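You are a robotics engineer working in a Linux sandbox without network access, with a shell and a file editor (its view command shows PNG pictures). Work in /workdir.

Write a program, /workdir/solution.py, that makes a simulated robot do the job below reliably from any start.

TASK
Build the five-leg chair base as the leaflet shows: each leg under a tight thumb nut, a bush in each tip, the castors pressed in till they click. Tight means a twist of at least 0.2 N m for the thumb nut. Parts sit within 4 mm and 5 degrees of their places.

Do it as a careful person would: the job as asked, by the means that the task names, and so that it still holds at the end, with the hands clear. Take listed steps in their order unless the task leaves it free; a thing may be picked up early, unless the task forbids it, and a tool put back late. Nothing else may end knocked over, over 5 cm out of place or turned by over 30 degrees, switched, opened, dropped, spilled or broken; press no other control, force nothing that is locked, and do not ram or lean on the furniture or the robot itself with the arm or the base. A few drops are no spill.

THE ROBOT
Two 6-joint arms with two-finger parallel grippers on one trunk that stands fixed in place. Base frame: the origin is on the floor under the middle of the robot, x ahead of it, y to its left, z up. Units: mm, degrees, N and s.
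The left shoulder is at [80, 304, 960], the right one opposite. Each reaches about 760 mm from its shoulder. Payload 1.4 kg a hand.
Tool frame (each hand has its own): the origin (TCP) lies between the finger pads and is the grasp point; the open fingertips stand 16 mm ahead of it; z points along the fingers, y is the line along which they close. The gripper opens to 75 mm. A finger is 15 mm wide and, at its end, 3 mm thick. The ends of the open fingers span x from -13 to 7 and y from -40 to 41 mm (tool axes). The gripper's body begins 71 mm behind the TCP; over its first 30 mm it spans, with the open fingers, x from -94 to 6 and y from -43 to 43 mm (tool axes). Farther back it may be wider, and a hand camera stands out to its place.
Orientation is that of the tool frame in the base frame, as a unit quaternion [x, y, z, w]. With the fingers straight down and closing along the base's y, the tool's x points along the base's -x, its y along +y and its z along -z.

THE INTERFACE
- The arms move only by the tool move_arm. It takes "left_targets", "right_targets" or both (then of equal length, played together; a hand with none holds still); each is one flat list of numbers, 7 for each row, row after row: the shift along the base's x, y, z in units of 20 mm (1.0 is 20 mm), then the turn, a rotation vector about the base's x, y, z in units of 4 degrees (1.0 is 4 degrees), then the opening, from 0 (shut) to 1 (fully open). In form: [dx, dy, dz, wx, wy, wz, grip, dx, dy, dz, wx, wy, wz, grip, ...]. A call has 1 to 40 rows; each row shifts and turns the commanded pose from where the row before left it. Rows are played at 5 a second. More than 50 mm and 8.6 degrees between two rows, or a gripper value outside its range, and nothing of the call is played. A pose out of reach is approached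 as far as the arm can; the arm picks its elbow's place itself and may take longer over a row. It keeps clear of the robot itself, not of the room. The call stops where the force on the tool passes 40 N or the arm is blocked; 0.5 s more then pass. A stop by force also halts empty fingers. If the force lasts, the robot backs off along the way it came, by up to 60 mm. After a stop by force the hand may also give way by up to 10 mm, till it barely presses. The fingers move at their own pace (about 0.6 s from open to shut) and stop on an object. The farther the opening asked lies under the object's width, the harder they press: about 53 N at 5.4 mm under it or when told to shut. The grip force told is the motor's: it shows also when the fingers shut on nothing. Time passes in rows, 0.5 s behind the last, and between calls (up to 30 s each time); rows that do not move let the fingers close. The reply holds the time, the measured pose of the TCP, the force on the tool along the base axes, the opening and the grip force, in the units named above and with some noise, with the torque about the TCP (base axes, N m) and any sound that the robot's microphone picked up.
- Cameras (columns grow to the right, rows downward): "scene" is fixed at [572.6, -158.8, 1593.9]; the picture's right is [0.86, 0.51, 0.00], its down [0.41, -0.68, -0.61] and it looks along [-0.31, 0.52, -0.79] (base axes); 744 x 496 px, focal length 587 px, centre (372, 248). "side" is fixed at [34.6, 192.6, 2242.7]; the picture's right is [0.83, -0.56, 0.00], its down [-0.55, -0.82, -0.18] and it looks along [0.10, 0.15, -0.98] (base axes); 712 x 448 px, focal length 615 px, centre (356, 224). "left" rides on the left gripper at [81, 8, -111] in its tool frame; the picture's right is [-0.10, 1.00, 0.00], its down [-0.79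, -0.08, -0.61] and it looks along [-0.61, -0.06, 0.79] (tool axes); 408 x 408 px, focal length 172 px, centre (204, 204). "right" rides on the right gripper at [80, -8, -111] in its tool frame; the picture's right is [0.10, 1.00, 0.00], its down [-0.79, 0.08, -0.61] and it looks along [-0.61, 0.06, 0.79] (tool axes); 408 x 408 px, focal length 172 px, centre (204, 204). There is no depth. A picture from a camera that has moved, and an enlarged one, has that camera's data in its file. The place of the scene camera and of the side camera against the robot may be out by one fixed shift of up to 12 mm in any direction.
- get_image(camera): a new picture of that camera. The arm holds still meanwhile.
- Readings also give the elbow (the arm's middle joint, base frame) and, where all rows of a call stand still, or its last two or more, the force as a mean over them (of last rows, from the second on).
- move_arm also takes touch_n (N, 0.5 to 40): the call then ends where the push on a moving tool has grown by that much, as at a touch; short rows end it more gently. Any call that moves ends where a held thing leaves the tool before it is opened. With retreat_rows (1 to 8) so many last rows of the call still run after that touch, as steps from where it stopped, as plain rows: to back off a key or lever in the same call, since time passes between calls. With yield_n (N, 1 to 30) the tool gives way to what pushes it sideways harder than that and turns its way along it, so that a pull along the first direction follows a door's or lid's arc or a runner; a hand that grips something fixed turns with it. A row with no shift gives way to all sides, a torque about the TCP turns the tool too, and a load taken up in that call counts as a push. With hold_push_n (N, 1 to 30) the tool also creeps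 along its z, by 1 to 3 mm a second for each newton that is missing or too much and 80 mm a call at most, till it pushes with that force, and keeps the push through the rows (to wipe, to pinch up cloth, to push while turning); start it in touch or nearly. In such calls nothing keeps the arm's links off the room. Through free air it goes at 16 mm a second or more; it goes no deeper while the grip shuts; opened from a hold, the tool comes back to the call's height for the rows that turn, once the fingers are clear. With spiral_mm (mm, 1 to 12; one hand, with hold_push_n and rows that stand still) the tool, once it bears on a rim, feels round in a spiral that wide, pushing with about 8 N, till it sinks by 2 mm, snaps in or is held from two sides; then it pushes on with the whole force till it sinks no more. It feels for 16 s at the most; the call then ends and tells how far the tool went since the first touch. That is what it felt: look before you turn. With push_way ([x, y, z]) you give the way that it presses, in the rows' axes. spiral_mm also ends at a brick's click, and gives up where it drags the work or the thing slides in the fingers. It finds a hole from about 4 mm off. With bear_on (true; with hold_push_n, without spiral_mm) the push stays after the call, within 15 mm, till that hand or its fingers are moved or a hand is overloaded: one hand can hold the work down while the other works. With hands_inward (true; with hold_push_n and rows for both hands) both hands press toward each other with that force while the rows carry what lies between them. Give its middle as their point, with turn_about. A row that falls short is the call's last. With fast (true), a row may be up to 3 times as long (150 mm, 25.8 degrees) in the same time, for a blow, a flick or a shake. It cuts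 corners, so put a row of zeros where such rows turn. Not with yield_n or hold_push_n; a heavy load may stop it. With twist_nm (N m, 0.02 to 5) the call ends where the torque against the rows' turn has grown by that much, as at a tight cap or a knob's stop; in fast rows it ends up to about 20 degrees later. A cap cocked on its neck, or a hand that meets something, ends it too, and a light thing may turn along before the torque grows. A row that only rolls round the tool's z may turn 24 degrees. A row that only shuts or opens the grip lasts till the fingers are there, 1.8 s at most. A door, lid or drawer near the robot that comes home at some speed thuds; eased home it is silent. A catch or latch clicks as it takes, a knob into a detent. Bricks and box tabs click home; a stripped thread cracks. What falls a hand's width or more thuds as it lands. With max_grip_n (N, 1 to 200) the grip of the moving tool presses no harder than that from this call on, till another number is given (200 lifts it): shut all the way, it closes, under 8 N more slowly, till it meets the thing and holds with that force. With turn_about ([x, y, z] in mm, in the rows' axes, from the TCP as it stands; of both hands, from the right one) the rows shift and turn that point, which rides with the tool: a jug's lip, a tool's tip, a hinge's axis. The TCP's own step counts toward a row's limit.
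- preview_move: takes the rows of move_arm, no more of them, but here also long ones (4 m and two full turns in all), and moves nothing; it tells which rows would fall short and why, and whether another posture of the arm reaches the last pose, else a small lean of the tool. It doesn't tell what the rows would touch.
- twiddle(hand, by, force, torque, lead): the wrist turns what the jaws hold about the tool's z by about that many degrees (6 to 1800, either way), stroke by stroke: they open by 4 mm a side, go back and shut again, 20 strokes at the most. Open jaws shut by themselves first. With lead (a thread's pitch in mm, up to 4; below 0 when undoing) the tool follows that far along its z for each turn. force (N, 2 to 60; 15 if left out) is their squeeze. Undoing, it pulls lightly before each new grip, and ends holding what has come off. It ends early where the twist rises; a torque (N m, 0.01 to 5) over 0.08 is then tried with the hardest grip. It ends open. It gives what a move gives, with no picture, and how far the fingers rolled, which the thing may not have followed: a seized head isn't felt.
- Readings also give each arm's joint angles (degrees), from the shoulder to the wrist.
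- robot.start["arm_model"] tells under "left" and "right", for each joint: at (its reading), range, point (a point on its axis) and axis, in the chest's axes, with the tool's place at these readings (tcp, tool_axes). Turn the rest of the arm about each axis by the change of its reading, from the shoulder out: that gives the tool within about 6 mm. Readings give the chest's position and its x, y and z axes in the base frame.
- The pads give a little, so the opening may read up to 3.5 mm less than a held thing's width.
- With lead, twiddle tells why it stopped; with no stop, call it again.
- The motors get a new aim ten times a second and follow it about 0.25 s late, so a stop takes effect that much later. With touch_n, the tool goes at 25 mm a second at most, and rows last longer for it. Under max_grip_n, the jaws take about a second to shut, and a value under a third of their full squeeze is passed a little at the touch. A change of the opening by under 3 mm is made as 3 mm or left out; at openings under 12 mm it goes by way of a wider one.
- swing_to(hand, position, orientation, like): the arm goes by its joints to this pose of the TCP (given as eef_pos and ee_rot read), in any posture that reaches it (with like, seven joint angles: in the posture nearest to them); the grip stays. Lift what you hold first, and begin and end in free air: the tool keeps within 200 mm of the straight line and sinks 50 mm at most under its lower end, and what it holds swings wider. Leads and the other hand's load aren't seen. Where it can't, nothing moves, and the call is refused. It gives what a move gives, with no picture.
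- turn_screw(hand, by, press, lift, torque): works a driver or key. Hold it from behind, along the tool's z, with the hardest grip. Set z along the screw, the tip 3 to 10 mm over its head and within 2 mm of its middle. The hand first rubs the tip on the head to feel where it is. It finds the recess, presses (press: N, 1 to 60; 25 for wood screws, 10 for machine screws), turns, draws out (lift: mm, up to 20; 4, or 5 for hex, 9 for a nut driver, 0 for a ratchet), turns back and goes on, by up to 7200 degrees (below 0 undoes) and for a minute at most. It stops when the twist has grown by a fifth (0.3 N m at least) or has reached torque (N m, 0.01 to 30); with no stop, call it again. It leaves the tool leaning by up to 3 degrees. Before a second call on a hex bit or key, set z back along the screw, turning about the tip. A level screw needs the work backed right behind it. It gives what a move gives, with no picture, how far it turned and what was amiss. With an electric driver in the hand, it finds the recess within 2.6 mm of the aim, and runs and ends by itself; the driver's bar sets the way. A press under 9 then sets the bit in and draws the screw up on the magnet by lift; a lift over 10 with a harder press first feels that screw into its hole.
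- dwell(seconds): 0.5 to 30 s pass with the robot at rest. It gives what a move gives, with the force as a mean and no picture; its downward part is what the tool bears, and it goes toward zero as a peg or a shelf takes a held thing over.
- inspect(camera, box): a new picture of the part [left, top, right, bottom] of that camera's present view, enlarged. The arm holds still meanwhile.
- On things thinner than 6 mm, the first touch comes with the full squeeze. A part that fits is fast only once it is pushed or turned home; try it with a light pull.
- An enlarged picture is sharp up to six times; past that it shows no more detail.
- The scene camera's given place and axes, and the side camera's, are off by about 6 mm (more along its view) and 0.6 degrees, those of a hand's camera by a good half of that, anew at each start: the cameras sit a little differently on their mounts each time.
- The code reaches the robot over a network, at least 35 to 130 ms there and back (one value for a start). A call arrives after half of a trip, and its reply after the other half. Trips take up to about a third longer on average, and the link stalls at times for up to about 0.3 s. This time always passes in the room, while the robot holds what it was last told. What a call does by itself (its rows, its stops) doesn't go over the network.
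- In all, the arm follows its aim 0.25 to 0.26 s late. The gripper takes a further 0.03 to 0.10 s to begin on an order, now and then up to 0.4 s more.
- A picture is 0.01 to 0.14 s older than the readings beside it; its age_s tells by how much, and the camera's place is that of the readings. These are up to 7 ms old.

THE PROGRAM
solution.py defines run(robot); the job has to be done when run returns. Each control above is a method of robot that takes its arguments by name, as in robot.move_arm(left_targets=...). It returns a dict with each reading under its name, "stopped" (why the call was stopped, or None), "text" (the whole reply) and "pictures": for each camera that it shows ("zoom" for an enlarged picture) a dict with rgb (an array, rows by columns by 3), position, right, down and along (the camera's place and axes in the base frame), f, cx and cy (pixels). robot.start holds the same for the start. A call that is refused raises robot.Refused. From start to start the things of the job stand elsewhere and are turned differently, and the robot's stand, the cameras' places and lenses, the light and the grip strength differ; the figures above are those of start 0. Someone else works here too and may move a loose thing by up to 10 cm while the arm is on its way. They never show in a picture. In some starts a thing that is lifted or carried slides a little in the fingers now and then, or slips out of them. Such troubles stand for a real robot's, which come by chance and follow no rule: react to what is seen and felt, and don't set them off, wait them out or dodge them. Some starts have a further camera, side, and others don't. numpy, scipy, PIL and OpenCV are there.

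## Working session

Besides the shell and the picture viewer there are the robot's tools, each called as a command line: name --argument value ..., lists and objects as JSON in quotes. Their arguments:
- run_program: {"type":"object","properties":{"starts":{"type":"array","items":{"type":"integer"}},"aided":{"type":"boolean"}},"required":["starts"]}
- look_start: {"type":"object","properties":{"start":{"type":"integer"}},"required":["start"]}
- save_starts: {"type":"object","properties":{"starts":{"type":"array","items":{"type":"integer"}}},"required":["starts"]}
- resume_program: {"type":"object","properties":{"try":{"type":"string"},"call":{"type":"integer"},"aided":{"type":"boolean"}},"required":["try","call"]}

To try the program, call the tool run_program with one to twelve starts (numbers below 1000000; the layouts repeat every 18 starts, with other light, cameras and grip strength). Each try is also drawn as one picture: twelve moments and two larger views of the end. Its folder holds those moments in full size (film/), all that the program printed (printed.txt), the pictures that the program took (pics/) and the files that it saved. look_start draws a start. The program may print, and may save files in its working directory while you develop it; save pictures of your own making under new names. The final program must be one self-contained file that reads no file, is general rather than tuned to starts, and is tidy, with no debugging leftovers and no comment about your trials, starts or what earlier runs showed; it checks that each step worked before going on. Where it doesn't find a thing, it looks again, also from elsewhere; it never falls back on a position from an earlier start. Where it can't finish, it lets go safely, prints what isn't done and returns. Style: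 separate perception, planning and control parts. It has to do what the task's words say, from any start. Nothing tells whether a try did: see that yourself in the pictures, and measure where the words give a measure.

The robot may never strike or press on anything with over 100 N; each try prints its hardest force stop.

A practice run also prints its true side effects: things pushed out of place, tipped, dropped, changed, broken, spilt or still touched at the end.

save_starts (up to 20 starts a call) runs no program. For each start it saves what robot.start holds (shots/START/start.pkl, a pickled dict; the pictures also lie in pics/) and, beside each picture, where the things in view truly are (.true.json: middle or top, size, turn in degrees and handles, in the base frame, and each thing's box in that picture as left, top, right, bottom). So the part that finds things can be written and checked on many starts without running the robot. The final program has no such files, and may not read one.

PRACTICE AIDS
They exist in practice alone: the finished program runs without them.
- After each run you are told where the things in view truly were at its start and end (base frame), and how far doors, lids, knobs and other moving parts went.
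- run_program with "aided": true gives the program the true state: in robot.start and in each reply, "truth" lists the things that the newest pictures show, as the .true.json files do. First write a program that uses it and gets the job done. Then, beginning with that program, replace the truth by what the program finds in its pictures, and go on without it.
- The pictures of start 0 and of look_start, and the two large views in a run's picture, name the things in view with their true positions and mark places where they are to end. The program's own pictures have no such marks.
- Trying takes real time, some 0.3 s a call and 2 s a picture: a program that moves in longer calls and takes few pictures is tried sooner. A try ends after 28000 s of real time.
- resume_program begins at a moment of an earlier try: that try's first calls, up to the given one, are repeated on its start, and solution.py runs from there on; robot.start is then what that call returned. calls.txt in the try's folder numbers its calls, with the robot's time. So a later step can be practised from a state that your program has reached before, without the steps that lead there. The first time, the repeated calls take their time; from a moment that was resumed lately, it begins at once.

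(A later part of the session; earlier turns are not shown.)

```bash
cd /workdir && cat m/55_grasps.py
```

```text
# =============================================================================
# Planning: grasps, and the chain of picks and puts that brings a part to its seat
# =============================================================================

class Grasps:
    """Ways to pinch a kind of part: poses of the tool in its frame, all round some closing lines.

    A line is a frame whose y runs between the pads, the width there, how far ahead
    of the TCP it may lie between the fingers (the best first), and a cost.
    """

    PAD_MIDDLE = -1.5

    def __init__(self, kind, lines):
        rows = []
        for (frame, width, aheads, cost), flip in itertools.product(lines, (0, 180)):
            points = np.r_[finger_points(width + 4), hand_points("left", width + 4)]
            for rank, ahead in enumerate(aheads):
                pinch = np.array([self.PAD_MIDDLE, 0, ahead])
                poses = frame @ turn_y(np.arange(0, 360, 10.0)) @ turn_z(flip) @ shift(*-pinch)
                clear = ~inside(transform(poses, points), SHAPES[kind].solids, 1.4).any(1)
                rows += [(pose, pinch, width, cost + 1.2 * rank) for pose in poses[clear]]
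        self.poses, self.pinches, self.widths, self.costs = (np.array(column) for column in zip(*rows))


# A leg is best held near its hole, where a catch on the stud has no lever to turn it in the fingers.
GRASPS = {
    "leg": Grasps("leg", [(shift(-42, 0, 13.5), 24.8, (14,), 0)]
                  + [(shift(x, 0, 11) @ turn_x(roll), width, (11, 16), cost)
                     for x, cost in ((-20, 5), (10, 14), (40, 18)) for roll, width in ((0, 24.8), (90, 22))]),
    "nut": Grasps("nut", [(shift(z=11), 26.2, (9, 12, 14.5), 0)]),
    "bush": Grasps("bush", [(shift(z=19), 24.1, (9.5, 12.5), 0), (shift(z=6), 16.7, (11,), 3)]),
    "castor": Grasps("castor", [(shift(*CASTOR_AXLE) @ shift(-14), 48.6, (8,), 0),
                                (shift(*CASTOR_AXLE), 48.6, (8, 15), 1)]
                     + [(shift(*CASTOR_AXLE) @ shift(y=y) @ turn_y(-spin) @ turn_z(90), 50, (10,), 4)
                        for y in (-17, 17) for spin in (0, 47, -88)])}
RELEASE = {"leg": 6.0, "nut": 0.0, "bush": 8.0, "castor": 0.0}      # from this height a part drops home by itself
STROKE = 95.0               # a nut is turned from this roll of the hand to its opposite
PRESSING_TILT = 33.0        # of the hand, at most
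REGRASP_COST, HOPELESS = 12.0, 150.0


def hand_roll(side, tools):
    """How far tools that point down are turned from having the camera toward the shoulder."""
    return wrap(heading(-tools[..., :3, 0]) - heading(tools[..., :3, 3] - shoulder(side)))


def reach_costs(arm, tools):
    """How awkward tool poses are for the arm; infinite where it does not reach them."""
    joints = arm.errors.joints_for(tools)
    room = np.minimum(joints - JOINT_LOW, JOINT_HIGH - joints)
    strain = (np.maximum(1 - room / [10, 15, 28, 15, 35, 12], 0) ** 2).sum(-1)
    strain += 5 * np.maximum(1 - room[..., 2] / 12, 0) ** 2
    tilt, lean = angle_between(tools[..., :3, 2], -UP), joints[..., 4] - 90
    return np.where((room >= 0).all(-1), 3 * strain + (tilt / 40) ** 2 + (lean / 50) ** 2, np.inf)


def clearance_costs(side, tools, opening, relief):
    """How cramped the hand is at tool poses; infinite where it would touch something."""
    fingers, hand = finger_points(opening), hand_points(side, opening)
    costs = np.where(relief.gap(tools, fingers, 2) > 1.2, 0.0, np.inf)
    for points, margin, height, cost in ((hand, 4, 3, np.inf), (fingers, 4, 2, 3), (fingers, 8, 2, 1),
                                         (hand, 8, 7, 4), (hand, 16, 12, 1.5)):
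        left = np.flatnonzero(np.isfinite(costs))
        costs[left] += np.where(relief.gap(tools[left], points, margin) > height, 0, cost)
    return costs


def pose_costs(arm, tools, openings, relief):
    """The cost of putting the tool at each of any array of poses."""
    shape, openings = tools.shape[:-2], np.broadcast_to(openings, tools.shape[:-2]).ravel()
    tools, costs = tools.reshape(-1, 4, 4), np.full(len(openings), np.inf)
    near = np.flatnonzero((tools[:, 2, 2] < -0.37) & (length(tools[:, :3, 3] - shoulder(arm.side)) < 790))
    for some in np.array_split(near, len(near) // 4000 + 1):
        costs[some] = reach_costs(arm, tools[some])
        some = some[np.isfinite(costs[some])]
        for opening in np.unique(openings[some]):
            alike = some[openings[some] == opening]
            costs[alike] += clearance_costs(arm.side, tools[alike], opening, relief)
    return costs.reshape(shape)


def pressing_costs(grasps):
    """How ill grasps of a castor suit a hard push along its stem."""
    return (angle_between(grasps[:, :3, 2], -UP) / 16) ** 2 + (transform(grasps, 8 * UP)[:, 0] / 7) ** 2


def lookout(arm, point, distance, aside, relief):
    """A tool pose from which the hand's camera sees the point clear of the fingers, at an angle aside; or None."""
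    slant, roll, share = grid(np.arange(-12, 55, 6.0), np.arange(-90, 91, 45.0), np.array([1, 0.85, 0.7]))
    tools = (shift(*point) @ turn_z(heading(point - shoulder(arm.side))) @ turn_y(-slant) @ turn_x(aside)
             @ shift(z=distance * share) @ turn_z(roll) @ turn_y(12) @ FINGERS_DOWN @ shift(-80, 0, 111))
    costs = reach_costs(arm, tools) + (slant / 30) ** 2 + abs(roll) / 60 + 15 * (1 - share)
    costs[relief.gap(tools, np.r_[finger_points(FULL_OPENING), hand_points(arm.side, FULL_OPENING)], 25) < 20] = np.inf
    return tools[costs.argmin()] if np.isfinite(costs.min()) else None


def twins(part):
    """The poses that a part may be said to have: all those round its axis, if it is round."""
    if part.kind not in ROUND:
        return part.pose[None]
    upward = part.pose[2, :3]
    return part.pose @ turn_z(heading(upward) * (abs(upward[2]) < 0.9) + np.arange(0, 360, 15.0))


def free_spots(scene, relief, kind):
    """Places on the board with room round them: some that both arms reach, and some by the left one."""
    x, y = grid(*[np.arange(-half + 32, half - 31, 12.0) for half in BOARD_HALF])
    places = transform(scene.board.pose, np.c_[x, y, 0 * x])
    radii = np.array([length((places - shoulder(side))[:, :2]) for side in MIRROR])
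    least = 36 if kind == "castor" else 24
    cramped = sum(relief.top(places, margin) > scene.level + 1 for margin in (least + 12, least + 28))
    spots = []
    for remoteness, count in ((radii.max(0), 7 * (kind != "leg")), (abs(radii[0] - 380), 3 + 5 * (kind == "leg"))):
        ranks = np.where(relief.top(places, least) > scene.level + 1, np.inf, remoteness + 35 * cramped)
        for _ in range(count):
            if np.isfinite(ranks.min()):
                spots.append(places[ranks.argmin()])
                ranks[length(places - spots[-1]) < 40 + 30 * (kind == "leg")] = np.inf
    return spots


# For a kind and a way of lying: turns by which a part may be let go askew, to topple into that way.
TOPPLES = {("leg", 0): [turn_x(-28), turn_x(28)], ("castor", 0): [turn_y(-32)],
           ("nut", 0): [turn_y(20)], ("nut", 1): [turn_y(12)], ("bush", 1): [turn_y(15), turn_y(30), turn_y(-20)]}


def stagings(scene, relief, kind, rests):
    """Poses in which a part can be put down, the numbers of the states they lead to, and which are askew."""
    shape, yaws, rows = SHAPES[kind], turn_z(np.arange(0, 360, 15.0)), []
    points = shape.edges(np.array([0, 0, 500.0]))[0][::3]
    for spot, number in itertools.product(free_spots(scene, relief, kind), rests):
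        rest, first = RESTS[kind][number], len(rows)
        poses = shift(*spot) @ yaws @ rest
        under = relief.top(transform(poses, points), 10)
        roomy = (under < scene.level + 1).all(1) & ((under < scene.level - 1).mean(1) < 0.15)
        for yaw, pose in zip(yaws[roomy], poses[roomy]):
            state = first if stands(kind, rest) else len(rows)
            rows.append((pose, state, False))
            for topple in TOPPLES.get((kind, number), []) * (len(rests) > 2):
                askew = topple @ rest
                askew[:3, 3] += transform(rest, MIDDLES[kind]) - transform(askew, MIDDLES[kind])
                askew[2, 3] += 3 - transform(askew, points)[:, 2].min()
                rows.append((shift(*spot) @ yaw @ askew, state, True))
    poses, states, askew = zip(*rows) if rows else ((), (), ())
    return np.reshape(poses, (-1, 4, 4)), np.array(states, int), np.array(askew, bool)


class Pick:
    """A planned pick: the tool's pose, the opening, and the part's pose in the tool frame once the pads bear."""

    def __init__(self, planner, cost, arm, part, pose, number, skew, opening):
        grasps = GRASPS[part.kind]
        self.planner, self.cost, self.arm, self.part, self.opening = planner, cost, arm, part, opening
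        self.pinch, self.width = grasps.pinches[number], grasps.widths[number]
        self.hold, self.twin = inverse(grasps.poses[number]), inverse(part.pose) @ pose
        self.tools = (pose @ grasps.poses[number] @ shift(*self.pinch) @ skew @ shift(*-self.pinch))[None]


class Planner:
    """Finds by value iteration what it costs to get a part of one kind from each grasp to an open seat.

    With no open seat the aim is only to get it out of the way. A wide planner also
    tries the unusual ways of lying. A part that has been begun stays in its seat.
    """

    # Turns of the hand about its x and z away from a true grasp; the part gives way to the pads.
    SKEWS = {False: ([0], [0]), True: ([-20, -12, 0, 12, 20], [-30, -15, 0, 15, 30])}

    def __init__(self, scene, arms, kind, places, wide=False, begun=False):
        self.scene, self.arms, self.kind, self.begun, self.relief = scene, arms, kind, begun, scene.relief()
        rests = range(0 if begun else len(RESTS[kind]) if wide else 1 + (kind == "castor"))
        self.stagings, states, askew = stagings(scene, self.relief, kind, rests)
        swivel = {"leg": 0, "castor": 180 if begun else 90}.get(kind, 180)
        self.spins = np.arange(-swivel, swivel + 1, 15.0)
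        self.places = np.repeat(places, len(self.spins)).tolist()
        self.seats = np.reshape([scene.seat(kind, place) @ turn_z(self.spins) for place in places], (-1, 4, 4))
        grasps = GRASPS[kind]
        self.retaking = self._retaking_costs(grasps) if kind == "castor" and not begun else None
        seat = {arm: self._seat_costs(arm, grasps.poses, grasps.widths).min(0, initial=np.inf) for arm in arms}
        put = {arm: self._put_costs(arm, grasps.poses, grasps.widths) for arm in arms}
        self.onward = np.full(len(states), np.inf if places else 0.0) + 10 * askew
        for _ in range(5):
            self.holding = {arm: np.minimum(seat[arm], (put[arm] + self.onward[:, None]).min(0, initial=np.inf))
                            + grasps.costs for arm in arms}
            if places:
                picks = np.min([(put[arm] + self.holding[arm]).min(1) for arm in arms], 0)
                values = np.full(len(states), np.inf)
                np.minimum.at(values, states[~askew], picks[~askew])
                self.onward = REGRASP_COST + values[states] + 10 * askew

    def _put_costs(self, arm, grasps, widths):
        return pose_costs(arm, shift(z=0.5) @ self.stagings[:, None] @ grasps, widths + 16, self.relief)

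    def _entry_costs(self, arm, grasps, widths):
        """The costs of having the hand at and over the seats: a row for each seat, a column for each grasp."""
        tools = self.seats[:, None] @ grasps
        costs = pose_costs(arm, shift(z=RELEASE[self.kind]) @ tools, widths + 10, self.relief)
        left = np.isfinite(costs)
        costs[left] += reach_costs(arm, shift(z=ENTRY[self.kind] + 12) @ tools[left])
        costs += angle_between(abs(grasps[:, :3, 1]), np.array([0, 1.0, 0])) ** 2 / 20
        return costs + (angle_between(grasps[:, :3, 2], -UP) / 16) ** 2

    def _retaking_costs(self, grasps):
        """What it costs to take a castor anew in each of its seats, to swivel it outward and press it in."""
        best = np.inf
        for arm in self.arms:
            costs = self._entry_costs(arm, grasps.poses, grasps.widths).reshape(-1, len(self.spins), len(grasps.poses))
            best = np.minimum(best, (costs + costs[:, self.spins == 0] + pressing_costs(grasps.poses)).min(-1))
        return REGRASP_COST + np.minimum(0.6 * best, 80)[..., None]

    def _seat_costs(self, arm, grasps, widths):
        costs = self._entry_costs(arm, grasps, widths)
        tilts, cameras = angle_between(grasps[:, :3, 2], -UP), transform(grasps, [80, 0, -111])
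        if self.kind == "nut":
            costs[:, tilts > 6] = np.inf
            return costs + abs(hand_roll(arm.side, self.seats[:, None] @ grasps) - STROKE) / 25
        if self.kind != "castor":
            return costs + 3 * (self.kind == "leg") * (cameras[:, 0] > 0)
        spins = abs(self.spins[:, None])
        if self.begun:
            return costs + pressing_costs(grasps) + 25 * (spins > 0) + spins / 3
        # A castor that goes in with an odd grasp is taken anew to be pressed. The wheels must not hide its stem.
        costs = costs.reshape(-1, len(self.spins), len(grasps))
        odd = np.isinf(costs[:, self.spins == 0]) | (tilts > PRESSING_TILT)
        sight = heading((cameras - CASTOR_AXLE)[:, [2, 0]])
        costs += 25 * np.clip(np.minimum(sight + 18, 54 - sight) / 8, 0, 1) + spins / 25
        return (costs + np.where(odd, self.retaking, pressing_costs(grasps))).reshape(-1, len(grasps))

    def best_pick(self, part, skewed=False, relief=None, failures=()):
        """The pick of this part that leads to a seat most cheaply, if there is one."""
        grasps, poses, best = GRASPS[self.kind], twins(part), None
        leans, rolls = grid(*map(np.array, self.SKEWS[skewed]))
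        skews, skew_costs = turn_x(leans) @ turn_z(rolls), (leans / 9) ** 2 + (rolls / 14) ** 2
        for arm, (spare, cost) in itertools.product(self.arms, ((18, 0), (11, 2.5))):
            tilts = angle_between((poses[:, None] @ grasps.poses)[..., :3, 2], -UP)
            twin, number = np.nonzero(np.isfinite(self.holding[arm]) & (tilts < 72))
            tools = poses[twin] @ grasps.poses[number] @ shift(*grasps.pinches[number].T)
            slant = 90 - angle_between(tools[:, :3, 1], UP)
            tools = tools[:, None] @ skews @ shift(*-grasps.pinches[number].T)[:, None]
            openings = grasps.widths[number] + spare
            costs = pose_costs(arm, tools, openings[:, None], relief or self.relief) + skew_costs + cost
            costs += (self.holding[arm][number] + (slant / 15) ** 2)[:, None]
            for failed in failures:
                costs += 15 * (abs(tools - failed)[..., :3, :] < [0.35, 0.35, 0.35, 15]).all((-1, -2))
            if costs.min(initial=np.inf) < (best.cost if best else HOPELESS):
                row, column = np.unravel_index(costs.argmin(), costs.shape)
                best = Pick(self, costs.min(), arm, part, poses[twin[row]], number[row], skews[column], openings[row])
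        return best

    def destination(self, arm):
        """Where the arm best takes what it holds: the place (None for the board) and the part's pose there."""
        grasp, width = inverse(arm.hold)[None], np.array([arm.width])
        put, seat = self._put_costs(arm, grasp, width)[:, 0], self._seat_costs(arm, grasp, width)[:, 0]
        put = put + np.minimum(self.onward, 1e3)
        if seat.min(initial=np.inf) < put.min(initial=np.inf):
            return self.places[seat.argmin()], self.seats[seat.argmin()]
        return None, self.stagings[put.argmin()] if np.isfinite(put).any() else self._any_way_down(arm)

    def _any_way_down(self, arm):
        """A pose just over the board, or over where it came from, for a part that lies oddly in the fingers."""
        spots = np.array([middle(arm.load), *free_spots(self.scene, self.relief, self.kind)])
        number, tilt, roll = grid(np.arange(len(spots)), np.arange(0, 61, 15.0), np.arange(-105, 106, 15.0))
        turns = turn_z(heading(spots[number] - shoulder(arm.side))) @ turn_y(-tilt) @ turn_z(roll) @ FINGERS_DOWN
        tools = shift(*(spots[number] - transform(turns @ arm.hold, MIDDLES[self.kind])).T) @ turns
        tools = np.r_[tools, [arm.load.pose @ inverse(arm.hold)]]
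        points = np.r_[arm.points(), finger_points(arm.width + 16)]
        tools = shift(z=3 - self.relief.gap(tools, points, 5)) @ tools
        heights = transform(tools @ arm.hold, MIDDLES[self.kind])[:, 2]
        return tools[(reach_costs(arm, tools) + heights).argmin()] @ arm.hold


class Drag:
    """A planned pull with the shut fingers, hooked over the far rim of a part that is too far off for a pinch."""

    opening = 0.0
    NEEDLESS = 620.0        # nearer to a shoulder than this, no part is dragged

    def __init__(self, cost, arm, part, tools):
        self.cost, self.arm, self.part, self.tools = cost, arm, part, tools


def plan_drag(arms, part, relief):
    """The drag that brings the part nearest to an arm, if there is one; the relief is without the part."""
    outline, centre, drag = part.points(), middle(part), None
    arm = min(arms, key=lambda arm: length(centre - shoulder(arm.side)))
    away = (centre - shoulder(arm.side)) * [1, 1, 0]
    if length(away) < Drag.NEEDLESS:
        return None
    away = unit(away)
    rim = outline[(outline @ (UP + 0.4 * away)).argmax()]
    rim = np.r_[(centre + away * ((rim - centre) @ away))[:2], rim[2]]
    # The back of the lower finger bears on the rim, this far from its tip.
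    tilt, side, back = grid(np.arange(36, 69, 1.0), np.array([-1, 1]), np.arange(2, 10.1, 2))
    tools = (shift(*rim) @ turn_z(heading(away)) @ turn_y(-tilt) @ turn_z(90 * side) @ FINGERS_DOWN
             @ shift(-Grasps.PAD_MIDDLE, -side * (3 + 0.16 * back), back - FINGERTIP))
    costs = pose_costs(arm, tools, 0.0, relief) + tilt / 4 + 40 / back
    tools, costs = tools[np.isfinite(costs)], costs[np.isfinite(costs)]
    for turn, distance in itertools.product(np.arange(-60, 61, 15.0), (20, 35, 50)):
        moves = np.linspace(0, -distance, 4)[:, None] * transform(turn_z(turn), away)
        if len(tools) and relief.top(outline + moves[1:, None], 3).max() < outline[:, 2].min() + 3:
            paths = shift(*moves.T) @ tools[:, None]
            totals = costs + pose_costs(arm, paths[:, 1:], 0.0, relief).mean(1) + 0.4 * moves[-1] @ away
            if totals.min() < (drag.cost if drag else np.inf):
                drag = Drag(totals.min(), arm, part, paths[totals.argmin()])
    return drag


def next_move(scene, planner, part, failures, depth=0):
    """The pick of a part, or else what has to come first: a drag, or the pick of a part that is in the way."""
    arms, others = planner.arms, [other for other in scene.loose if other is not part]
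    move = planner.best_pick(part, True, None, failures)
    if move or depth > 2:
        return move
    wanted = planner.best_pick(part, True, scene.relief(without=others))
    drag = plan_drag(arms, part, scene.relief(without=[part]))
    if not wanted:
        wanted = plan_drag(arms, part, scene.relief(without=scene.loose))
        if drag and drag.cost < wanted.cost + 8:
            return drag
    if wanted:
        near = [other for other in others if length(other.position - part.position) < 300]
        clashing = [other for other in near if np.isinf(
            clearance_costs(wanted.arm.side, wanted.tools, wanted.opening, Relief(0.0).plus([other]))).any()]
        for other in sorted(clashing or near, key=lambda other: length(other.position - part.position))[:2]:
            move = move or next_move(scene, Planner(scene, arms, other.kind, [], True), other, failures, depth + 1)
    return move or drag


def obstructs(part, kind, seat):
    """Whether a loose part lies where one of this kind comes down to a seat."""
    solids = [solid for height in (0, 15, 30) for solid in Body(kind, shift(z=height) @ seat).solids()]
    return inside(part.points(), solids, 1).mean() > 0.05


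def choose_move(scene, arms, kind, places, failures):
    """What is best done next to fit a part of this kind at one of the places; the plain ways are tried first."""
    parts = scene.supply(kind)
    begun = [(part, place) for part in parts if (place := scene.place_under(kind, part.pose)) is not None]
    if begun:
        parts, places = [begun[0][0]], [begun[0][1]]
    for other in scene.loose * (not begun):
        if any(obstructs(other, kind, scene.seat(kind, place)) for place in places):
            if move := next_move(scene, Planner(scene, arms, other.kind, [], True), other, failures):
                return move
    for wide in (False, True):
        planner = Planner(scene, arms, kind, places, wide, bool(begun))
        for skewed in (False, True):
            picks = [pick for part in parts if (pick := planner.best_pick(part, skewed, None, failures))]
            if picks:
                return min(picks, key=lambda pick: pick.cost)
    moves = (next_move(scene, planner, part, failures) for part in parts)
    return next((move for move in moves if move), None)


# =============================================================================
# Planning: where the hub has to stand
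# =============================================================================

SAFE_OVERHANG = 25.0        # pressing on a socket farther beyond the board's edge would tip the jig


def hub_costs(scene, hubs):
    """How ill each of these poses of the hub suits the work that is left, which is mostly the left arm's."""
    def over(values, limit):
        return np.maximum(values - limit, 0)

    foot = transform(scene.mount.pose, shoulder("left"))
    studs, sockets = (length((transform(hubs, transform(SPOKES, [radius, 0, 0])) - foot)[..., :2])
                      for radius in (STUD_RADIUS, SOCKET_RADIUS))
    no_nut, no_castor = (np.array([(kind, place) not in scene.fitted for place in PLACES])
                         for kind in ("nut", "castor"))
    tipping = over(scene.overhangs(hubs), SAFE_OVERHANG - 12) * (1.0 if scene.fitted else 0.15)
    costs = over(studs, 460) @ no_nut + (over(sockets, 588) + over(190, sockets) + tipping) @ no_castor
    wheels = transform(SPOKES, [(x, y, 0) for x in (150, 190, 230) for y in (-25, 0, 25)]).reshape(-1, 3)
    for margin, cost in ((4, 60), (12, 20), (22, 6)):
        costs += cost * (scene.ground.top(transform(hubs, wheels), margin) > scene.level + 58).any(1)
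    return costs


def hub_goal(scene):
    """The shift that brings the hub to a clearly better place without sweeping anything along, or None."""
    moves = np.c_[(*grid(*[np.arange(-150, 151, 6.0)] * 2), np.zeros(51 ** 2))]
    moves = moves[(length(moves) == 0) | (length(moves) > 14)]
    costs = hub_costs(scene, shift(*moves.T) @ scene.hub.pose) + 0.05 * length(moves)
    others, outline = Relief(0.0).plus([scene.board, scene.leaflet, *scene.loose]), scene.hub.points()[::2]
    before = others.top(outline, 8) > scene.level + 3
    for share in (0.25, 0.5, 0.75, 1.0):
        touched = others.top(outline + share * moves[:, None], 8) > scene.level + 3
        costs += 8 * (touched & ~before).any(1)
    return moves[costs.argmin()] if costs[length(moves).argmin()] - costs.min() > 7 else None


def hub_grasp(scene, arm, way):
    """A tool pose and the width there for sliding the hub that way: at its ring or, once legs hide that, at a leg."""
    centre, legs = scene.hub.position, [scene.fitted["leg", place] for place in PLACES if ("nut", place) in scene.fast]
    if legs:
        grasps, width = GRASPS["leg"], 24.8
        tools = np.concatenate([leg.pose @ grasps.poses[grasps.widths == width] for leg in legs])
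        costs = abs(np.cross(tools[:, :3, 3] - centre, unit(way))[:, 2]) / 8 + (tools[:, 2, 3] - centre[2]) / 2
    else:
        tilt, roll, height = grid(np.arange(0, 41, 4.0), np.arange(-30, 31, 6.0), np.arange(42, 47, 1.0))
        tools = (shift(*centre) @ shift(z=height) @ turn_z(heading(centre - shoulder(arm.side)) + roll)
                 @ turn_y(-tilt) @ FINGERS_DOWN @ shift(-Grasps.PAD_MIDDLE, 0, -12))
        costs, width = 2 * height + abs(roll) / 15, 59.0
    costs += pose_costs(arm, tools, width + 11, scene.relief()) + reach_costs(arm, shift(*way) @ tools)
    if np.isinf(costs.min()):
        raise Trouble("the hub cannot be reached")
    return tools[costs.argmin()], width
```

```bash
cd /workdir && cat m/75_skills.py m/80_job.py
```

```text
# =============================================================================
# Control: handling loose things
# =============================================================================

FULL_GRIP, LIGHT_GRIP = 200, 14     # N


class Handler:
    """Picks parts up, puts them down and slides things; each step is checked, and a failed one raises Trouble."""

    def __init__(self, shop):
        self.shop, self.scene = shop, shop.scene

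    def _approach(self, move):
        """Looks at the part from over the move's first tool pose; returns how it lies off the plan, if not by much."""
        arm, part, planned = move.arm, move.part, move.part.pose
        tips = transform(move.tools[0], finger_points(move.opening))[:, 2].min()
        self.shop.travel(arm, raised(arm.errors, move.tools[0], part.points()[:, 2].max() - tips + 16), move.opening)
        place = self.scene.place_under(part.kind, part.pose)
        if place is not None:
            self.shop.watch_seat(arm, part.kind, place)
        elif not self.shop.recheck(arm, part):
            raise Trouble(f"the {part.kind} is not where it was")
        offset = difference(part.pose, planned)
        return part.pose @ inverse(planned) if length(offset[:3]) < 6 and length(offset[3:]) < 8 else None

    def grasp(self, pick):
        """Shuts the fingers on a part and returns guesses at its hold; none if the pick must be planned anew."""
        arm, part, motion = pick.arm, pick.part, self._approach(pick)
        if motion is None:
            return []
        arm.lower(motion @ pick.tools[0], pick.pinch)
        arm.set_grip(0, max_grip_n=FULL_GRIP)
        if not -5 < arm.width - pick.width < 8:
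            raise Trouble(f"the fingers missed the {part.kind}")
        as_it_lay = inverse(arm.tool) @ part.pose @ pick.twin
        slip = difference(as_it_lay @ inverse(pick.hold) @ shift(*pick.pinch), shift(*pick.pinch))
        squared = nudge(slip * [1, 0, 1, 0, 1, 0], pick.pinch) @ pick.hold
        self.scene.loose.remove(part)
        arm.load, arm.hold = part, squared
        return [squared, shift(y=-slip[1]) @ as_it_lay]

    def pick_up(self, arm, guesses):
        arm.lift(32, 5)
        self.shop.measure_hold(arm, guesses=guesses)

    def put_down(self, arm, pose):
        part, hold = arm.load, arm.hold
        self.shop.travel(arm, shift(z=16) @ pose @ inverse(hold))
        self.shop.measure_hold(arm, 0.0)
        if has_slid(hold, arm.hold):
            pose = self._way_down(arm)
            self.shop.travel(arm, shift(z=16) @ pose @ inverse(arm.hold))
        arm.lower(pose @ inverse(arm.hold), transform(arm.hold, MIDDLES[part.kind]))
        part.pose = arm.load_pose
        self.scene.loose.append(part)
        arm.release(16, 40)
        if not self.shop.recheck(arm, part):
            raise Trouble(f"the {part.kind} did not stay where it was put")

    def get_clear(self, arm):
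        """Takes the hand up from wherever it is, and puts down what it carries."""
        arm.anchor()
        if arm.load:
            arm.set_grip(0, max_grip_n=FULL_GRIP)
            arm.load = arm.load if arm.width > 5 else None
        if not arm.load:
            arm.set_grip(arm.width + 12)
        arm.lift(max(self.scene.level + 110 - arm.tool[2, 3], 30))
        if arm.load:
            self.shop.measure_hold(arm, 0.0)
            self.put_down(arm, self._way_down(arm))

    def _way_down(self, arm):
        return Planner(self.scene, [arm], arm.load.kind, [], True).destination(arm)[1]

    def drag(self, drag):
        """Bears lightly on the far rim of a part with the shut fingers and pulls it along."""
        arm, part, motion = drag.arm, drag.part, self._approach(drag)
        if motion is None:
            return
        start = shift(*transform(motion, middle(part)) - middle(part)) @ drag.tools[0]
        way, tip = drag.tools[-1, :3, 3] - drag.tools[0, :3, 3], FINGERTIP * UP
        arm.approach(shift(z=6) @ start, tip)
        arm.approach(start, tip, touching=True)
        arm.go_on()
        arm.go(arm.line(shift(*way) @ arm.tool, 3), force=1.0 * unit(way) - 2 * UP)
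        part.pose = shift(*way) @ part.pose
        arm.lift(30)
        if not self.shop.recheck(arm, part):
            raise Trouble(f"the {part.kind} did not follow the fingers")

    def shift_hub(self, arm, way):
        """Slides the hub with its jig, pulling no harder than it takes."""
        scene, shop, pinch = self.scene, self.shop, 12 * UP
        tool, width = hub_grasp(scene, arm, way)
        shop.travel(arm, shift(z=35) @ tool, width + 11)
        before = scene.hub.pose
        shop.observe(arm, {scene.hub: sliding(3, 1)}, [(transform(tool, pinch), 60)])
        arm.lower(scene.hub.pose @ inverse(before) @ tool, pinch)
        arm.set_grip(0, max_grip_n=FULL_GRIP)
        start, force = arm.tool, 4.0
        for _ in range(30):
            rest = (start[:3, 3] + way - arm.tool[:3, 3]) * [1, 1, 0]
            if rest @ unit(way) < 5 or arm.width < width - 9:
                break
            aim = shift(*way - rest + 8 * unit(rest)) @ start
            if arm.push(aim, force * unit(rest) + min(force, 10) * UP, transform(aim, pinch)):
                break
            if length((start[:3, 3] + way - arm.tool[:3, 3])[:2]) > length(rest) - 3:
                force += 2
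        arm.set_grip(0, 2)
        scene.carry(shift(*(arm.tool[:3, 3] - start[:3, 3]) * [1, 1, 0]))
        arm.release(11, 60)
        shop.relocate_hub(arm)


# =============================================================================
# Control: fitting the parts
# =============================================================================

# How far past the rim a part must have sunk to count as in, and the height from which it needs no more stirring.
WELL_IN = {"leg": 7.0, "nut": 2.4, "bush": 6.0, "castor": 7.5}
DEEP = {"leg": 7.5, "bush": 9.0, "castor": 9.0}


class Feeler:
    """The odds that the way in lies so far beside where it seems to be, given the pecks that have missed."""

    SPOTS = np.c_[(*grid(*[np.arange(-7, 7.1, 0.5)] * 2), np.zeros(29 ** 2))]

    def __init__(self, sight):
        along, across, _ = transform(turn_z(-heading(sight)), self.SPOTS).T
        self.odds = (1 + (along / 1.8) ** 2 + (across / 1.2) ** 2) ** -2

    def _catches(self, places):
        return np.exp(-(length(self.SPOTS[:, :2] - places[..., None, :2]) / 1.7) ** 2)

    def aim(self):
        return self.SPOTS[(self._catches(self.SPOTS) @ self.odds).argmax()]

    def missed(self, place):
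        self.odds = self.odds * (1 - 0.85 * self._catches(place))


class Seating:
    """Brings the part in an arm's fingers home at a place; pose is that of its seat, turned to suit the hand."""

    PECKS = 14
    PRESSES = (12, 20, 28, 36, 44)      # N
    SHOVES = (54, 64, 76)               # N; these end in a stop by force, so they have to be quick

    def __init__(self, shop, arm, place, pose):
        self.shop, self.scene, self.arm, self.place = shop, shop.scene, arm, place
        self.kind, self.first_hold, self.aside = arm.load.kind, arm.hold, np.zeros(3)
        turn = heading((inverse(self.scene.seat(self.kind, place)) @ pose)[:3, 0])
        self.twin, self.entered = turn_z(turn * (self.kind != "leg")), False

    @property
    def tip(self):
        """The part's tip in the tool frame."""
        return transform(self.arm.hold, TIPS[self.kind])

    def offset(self):
        return self.scene.offset(self.kind, self.place, self.arm.load_pose)

    def goal(self, height):
        """The tool's pose with the part at that height over its seat."""
        seat = self.scene.seat(self.kind, self.place)
        return shift(*self.aside + height * UP) @ seat @ self.twin @ inverse(self.arm.hold)

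    def enter(self):
        """Feels for the way in with light pecks, first where the camera has it and then round about."""
        arm, kind = self.arm, self.kind
        self.shop.travel(arm, self.goal(ENTRY[kind] + 30), rest=0)
        feeler = Feeler(transform(arm.tool, self.tip) - (arm.tool @ arm.errors.mount())[:3, 3])
        for number in range(self.PECKS):
            if number % 2 == 0:
                self._line_up()
            self.aside = feeler.aim()
            landing = self.aside + arm.approach(self.goal(ENTRY[kind] - 2), self.tip, touching=True)
            if self._gives_way():
                self.entered = True
                return
            feeler.missed(landing)
        raise Trouble(f"the {kind} does not find its way in")

    def _line_up(self):
        """Holds the part just over its stud or hole and measures both, again if they were not where expected."""
        arm, kind, self.aside = self.arm, self.kind, np.zeros(3)
        for _ in range(3):
            before = self.goal(ENTRY[kind] + 9)
            arm.approach(before, self.tip)
            self.shop.measure_hold(arm, views=self.shop.watch_seat(arm, kind, self.place))
            if has_slid(self.first_hold, arm.hold):
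                raise Trouble(f"the {kind} has slid in the fingers")
            off = difference(arm.tool, self.goal(ENTRY[kind] + 9))
            if length(self.offset()[:2]) < 4 and abs(off[2]) < 5 and length(off[3:]) < 3.5:
                return

    def _gives_way(self):
        """Goes on down as long as the part follows, and tells whether that takes it well in."""
        now = self.offset()[2]
        while True:
            self.arm.go_on()
            before, now = now, self.offset()[2]
            if now < ENTRY[self.kind] - WELL_IN[self.kind]:
                return True
            if now > before - 1.5:
                return False

    def _sink(self, height, force, stirs):
        """Pushes the part gently down to that height, stirring harder each time it catches; returns its height."""
        catches, now = 0, self.offset()[2]
        while now > height and catches <= stirs:
            tip = transform(self.arm.tool, self.tip)
            wiggle = about_upright(tip, 0.8 * catches * (-1) ** catches)
            goal = wiggle @ self.goal(max(now - (5 if stirs else 3), -1))
            self.arm.push(goal, -(force + catches) * UP, tip, 1.2 * catches)
            before, now = now, self.offset()[2]
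            if now > before - 1:
                catches += 1 if stirs and now > DEEP[self.kind] else stirs + 1
        return now

    def finish(self):
        """Brings home a part that has found its way in, lets go and checks it; it is never lifted out again."""
        arm, kind, key = self.arm, self.kind, (self.kind, self.place)
        arm.load, self.aside, whole = None, np.clip(self.offset(), -3, 3) * [1, 1, 0], True
        if kind == "nut":
            Screwing(self.scene, arm, self.place).run(np.clip(self.offset()[2], 0, 9))
            self.scene.fast.add(key)
        elif kind == "castor":
            self._sink(0.5, 3, 3)
            steep = angle_between(arm.tool[:3, 2], -UP) < PRESSING_TILT + 3
            whole = (steep or not self.entered) and (self._swivel() or key in self.scene.askew)
            if whole and (key in self.scene.fast or self._press()):
                self.scene.fast.add(key)
        else:
            self._swivel()
            self._sink(0.5, 3, 3)
        arm.release(12, 50 if kind == "castor" else 30)
        if not self.shop.examine(arm, kind, self.place) or (whole and key not in self.scene.fitted):
            raise Trouble(f"the {kind} does not sit at its place")

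    def _swivel(self):
        """Turns the part about its tip toward the heading that it is to have, and tells whether it got there."""
        arm = self.arm
        turn = -self.scene.swing(self.kind, self.place, arm.load_pose)
        if abs(turn) < 1.5:
            return True
        angles = np.linspace(0, turn, int(abs(turn) / 5) + 2)[1:]
        tools = about_upright(transform(arm.tool, self.tip), angles) @ arm.tool
        free = np.logical_and.accumulate(np.isfinite(pose_costs(arm, tools, arm.width, self.scene.relief())))
        if free.any():
            arm.go(arm.joints_for(tools[free]))
        return free.all()

    def _press(self):
        """Presses a castor in ever harder till it clicks, and tells whether it did."""
        arm = self.arm
        ease, lead = arm.joints + arm.BIAS, arm.lead(-UP, arm.load_pose[:3, 3])
        arm.clicked = False
        for force in self.PRESSES + self.SHOVES:
            forces = [force] * 3 if force in self.PRESSES else [30] * 4 + [force] * 3
            arm.send(ease + np.outer(forces, lead), fast=force in self.SHOVES)
            if arm.clicked or length(self.offset()) > 25:
                break
        arm.send([ease] * 3)
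        return arm.clicked


class Screwing:
    """Runs a nut down its stud with a light grip, which slips when it bears, and tightens it with a hard one."""

    TIGHT = 0.5             # N m as the motors read it, which leaves room for their friction
    PITCH = 1.25
    GRASP_HEIGHT = 20.0     # of the TCP over the nut's foot

    def __init__(self, scene, arm, place):
        self.arm, self.seat = arm, scene.seat("nut", place)[:3, 3]

    def run(self, height):
        twists = []
        self.arm.set_grip(0, max_grip_n=LIGHT_GRIP)
        while height > -1.5:
            try:
                height -= self._stroke(2.0 * (not twists))
            except Trouble:         # the fingers slide round a nut that bears, which may end the stroke
                break
            twists.append(self.arm.moment[2])
            if len(twists) > 2 and height < 3.5 and twists[-1] > np.median(twists[:-1]) + 0.09:
                break
            self._regrip(max(height, 0), STROKE, LIGHT_GRIP)
        self._tighten()

    def _stroke(self, sink):
        """Turns the nut down as far as the wrist goes, and returns by how much it should have sunk."""
        arm, start = self.arm, self.arm.tool
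        angle = STROKE + hand_roll(arm.side, start)
        travel, shares = angle / 360 * self.PITCH, np.linspace(0, 1, int(abs(angle) / 8) + 2)[1:]
        tools = shift(z=-(travel + sink) * shares) @ about_upright(self.seat, -angle * shares) @ start
        arm.go(arm.joints_for(tools), force=np.zeros(3))
        return travel

    def _regrip(self, height, roll, grip):
        """Opens the fingers, rolls the hand back and takes the nut anew, with its foot at that height."""
        arm = self.arm
        arm.set_grip(38, 2)
        now = hand_roll(arm.side, arm.tool)
        rolls = heading(self.seat - shoulder(arm.side)) + np.linspace(now, roll, int(abs(roll - now) / 8) + 2)[1:]
        place = shift(*self.seat + (height + self.GRASP_HEIGHT) * UP)
        arm.go(arm.joints_for(place @ turn_z(rolls) @ FINGERS_DOWN @ shift(-Grasps.PAD_MIDDLE)))
        arm.set_grip(0, max_grip_n=grip)
        if not 20 < arm.width < 30:
            raise Trouble("the fingers missed the nut on its stud")

    def _tighten(self):
        arm = self.arm
        for _ in range(8):
            self._regrip(0, 30, FULL_GRIP)
            for lead in itertools.chain((3, 5, 7, 8, 9), itertools.repeat(10, 10)):
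                arm.send([arm.joints_for(about_upright(self.seat, -lead) @ arm.tool) + arm.BIAS] * 4)
                if arm.moment[2] > self.TIGHT and lead >= 7:
                    return
                if hand_roll(arm.side, arm.tool) < -60:
                    break
        raise Trouble("the nut does not get tight")


# =============================================================================
# The job
# =============================================================================

class Job:
    """Fits the parts kind by kind, and gets back to a known state after each trouble."""

    MOVES = 30              # at most, for each kind of part
    HUB_SHIFTS = 6
    SEARCHES = [(300.0, (-30, 30)), (240.0, (-35, 0, 35)), (340.0, (-10, 42))]      # distance and angles aside

    def __init__(self, robot):
        self.robot, self.shop = robot, Workshop(robot)
        self.arms = list(self.shop.arms.values())
        self.scene = self.handler = None
        self.failures = []          # tool poses of moves that went wrong
        self.seat = None            # kind and place at which a hand is at work
        self.counts = collections.Counter()

    def do(self):
        shop = self.shop
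        shop.get_ready()
        self.scene, self.handler = shop.scene, Handler(shop)
        shop.survey(shop.tiles())
        self.place_hub()
        self.work()
        for place in PLACES:
            if ("castor", place) in self.scene.fitted:
                self.seat = "castor", place
                self.attempt(shop.visit, *self.seat)
        self.work()

    def place_hub(self):
        while self.counts["hub"] < self.HUB_SHIFTS and (way := hub_goal(self.scene)) is not None:
            self.counts["hub"] += 1
            self.attempt(self.handler.shift_hub, self.shop.arms["left"], way)

    def work(self):
        """Goes on with the first kind of part that is still wanted somewhere, till there is none."""
        while kinds := [kind for kind in ORDER if self.scene.open_places(kind) and self.counts[kind] < self.MOVES]:
            self.counts[kinds[0]] += 1
            self.advance(kinds[0])

    def advance(self, kind):
        places = self.scene.open_places(kind)
        if kind == "castor":
            overhangs = self.scene.overhangs(self.scene.hub.pose)
            places = [place for place in places if overhangs[place] < SAFE_OVERHANG]
            if not places:
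                self.place_hub()
        move = choose_move(self.scene, self.arms, kind, places or self.scene.open_places(kind), self.failures)
        if move is None:
            self.search(kind)
        elif not self.attempt(self.carry_out, move):
            self.failures.append(move.tools[0])

    def carry_out(self, move):
        if isinstance(move, Drag):
            return self.handler.drag(move)
        arm, kind = move.arm, move.part.kind
        place = self.scene.place_under(kind, move.part.pose)
        self.seat = None if place is None else (kind, place)
        guesses = self.handler.grasp(move)
        if not guesses:
            return None
        if self.seat:
            self.counts[self.seat] += 1
            if kind == "castor" and self.counts[self.seat] > 2:
                self.scene.askew.add(self.seat)
            return Seating(self.shop, arm, place, arm.load_pose).finish()
        self.handler.pick_up(arm, guesses)
        move.planner.relief = self.scene.relief()
        place, pose = move.planner.destination(arm)
        if place is None:
            return self.handler.put_down(arm, pose)
        self.seat, seating = (kind, place), Seating(self.shop, arm, place, pose)
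        seating.enter()
        return seating.finish()

    def search(self, kind):
        """Looks into the open seats and over the whole table, each time from elsewhere; at last gives the kind up."""
        number = self.counts[kind, "searches"]
        self.counts[kind, "searches"] += 1
        if number == len(self.SEARCHES):
            self.counts[kind] = self.MOVES
            return
        for place in self.scene.open_places(kind):
            self.attempt(self.shop.visit, kind, place)
        if self.scene.open_places(kind):
            self.attempt(self.shop.survey, self.shop.tiles(), TILE / 2, *self.SEARCHES[number], True)

    def attempt(self, step, *arguments):
        try:
            step(*arguments)
            return True
        except (Trouble, self.robot.Refused) as trouble:
            print(f"trouble: {trouble}")
            self.recover()
            return False
        finally:
            self.seat = None

    def recover(self):
        """Frees the hands, and looks again round where they were and at the seat they worked at."""
        shop, scene = self.shop, self.scene
        places = [np.r_[arm.tool[:2, 3], scene.level] for arm in self.arms if arm.side not in shop.parked]
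        for _ in range(4):
            try:
                self.clear_hands()
                if self.seat:
                    shop.visit(*self.seat)
                for half, distance, asides, thorough in ((130, 330, (-17, 17), False), (170, 300, (-32, 32), True)):
                    if not thorough or any(scene.missing(kind) > 0 for kind in ORDER):
                        shop.survey(places, half, distance, asides, thorough)
                return
            except (Trouble, self.robot.Refused) as trouble:
                print(f"trouble: {trouble}")
        raise Trouble("the hands do not get clear")

    def clear_hands(self):
        for arm in self.arms:
            if arm.side not in self.shop.parked:
                self.handler.get_clear(arm)

    def finish(self):
        """Leaves the hands empty and out of the way, and tells what is not done."""
        with contextlib.suppress(Trouble, self.robot.Refused):
            if any(arm.load for arm in self.arms):
                self.clear_hands()
        with contextlib.suppress(Trouble, self.robot.Refused):
            self.shop.park(*self.arms)
        fitted = collections.Counter(kind for kind, _ in (self.scene.fitted if self.scene else ()))
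        for kind in ORDER:
            if fitted[kind] < len(PLACES):
                print(f"not done: {len(PLACES) - fitted[kind]} of the {len(PLACES)} places lack their {kind}")
        for (kind, place), part in self.scene.fitted.items() if self.scene else ():
            if abs(swing := self.scene.swing(kind, place, part.pose)) > 5:
                print(f"not done: a {kind} is in, but turned by {abs(swing):.0f} degrees")


def run(robot):
    job = Job(robot)
    try:
        job.do()
    except (Trouble, robot.Refused) as trouble:
        print(f"gave up: {trouble}")
    job.finish()
```

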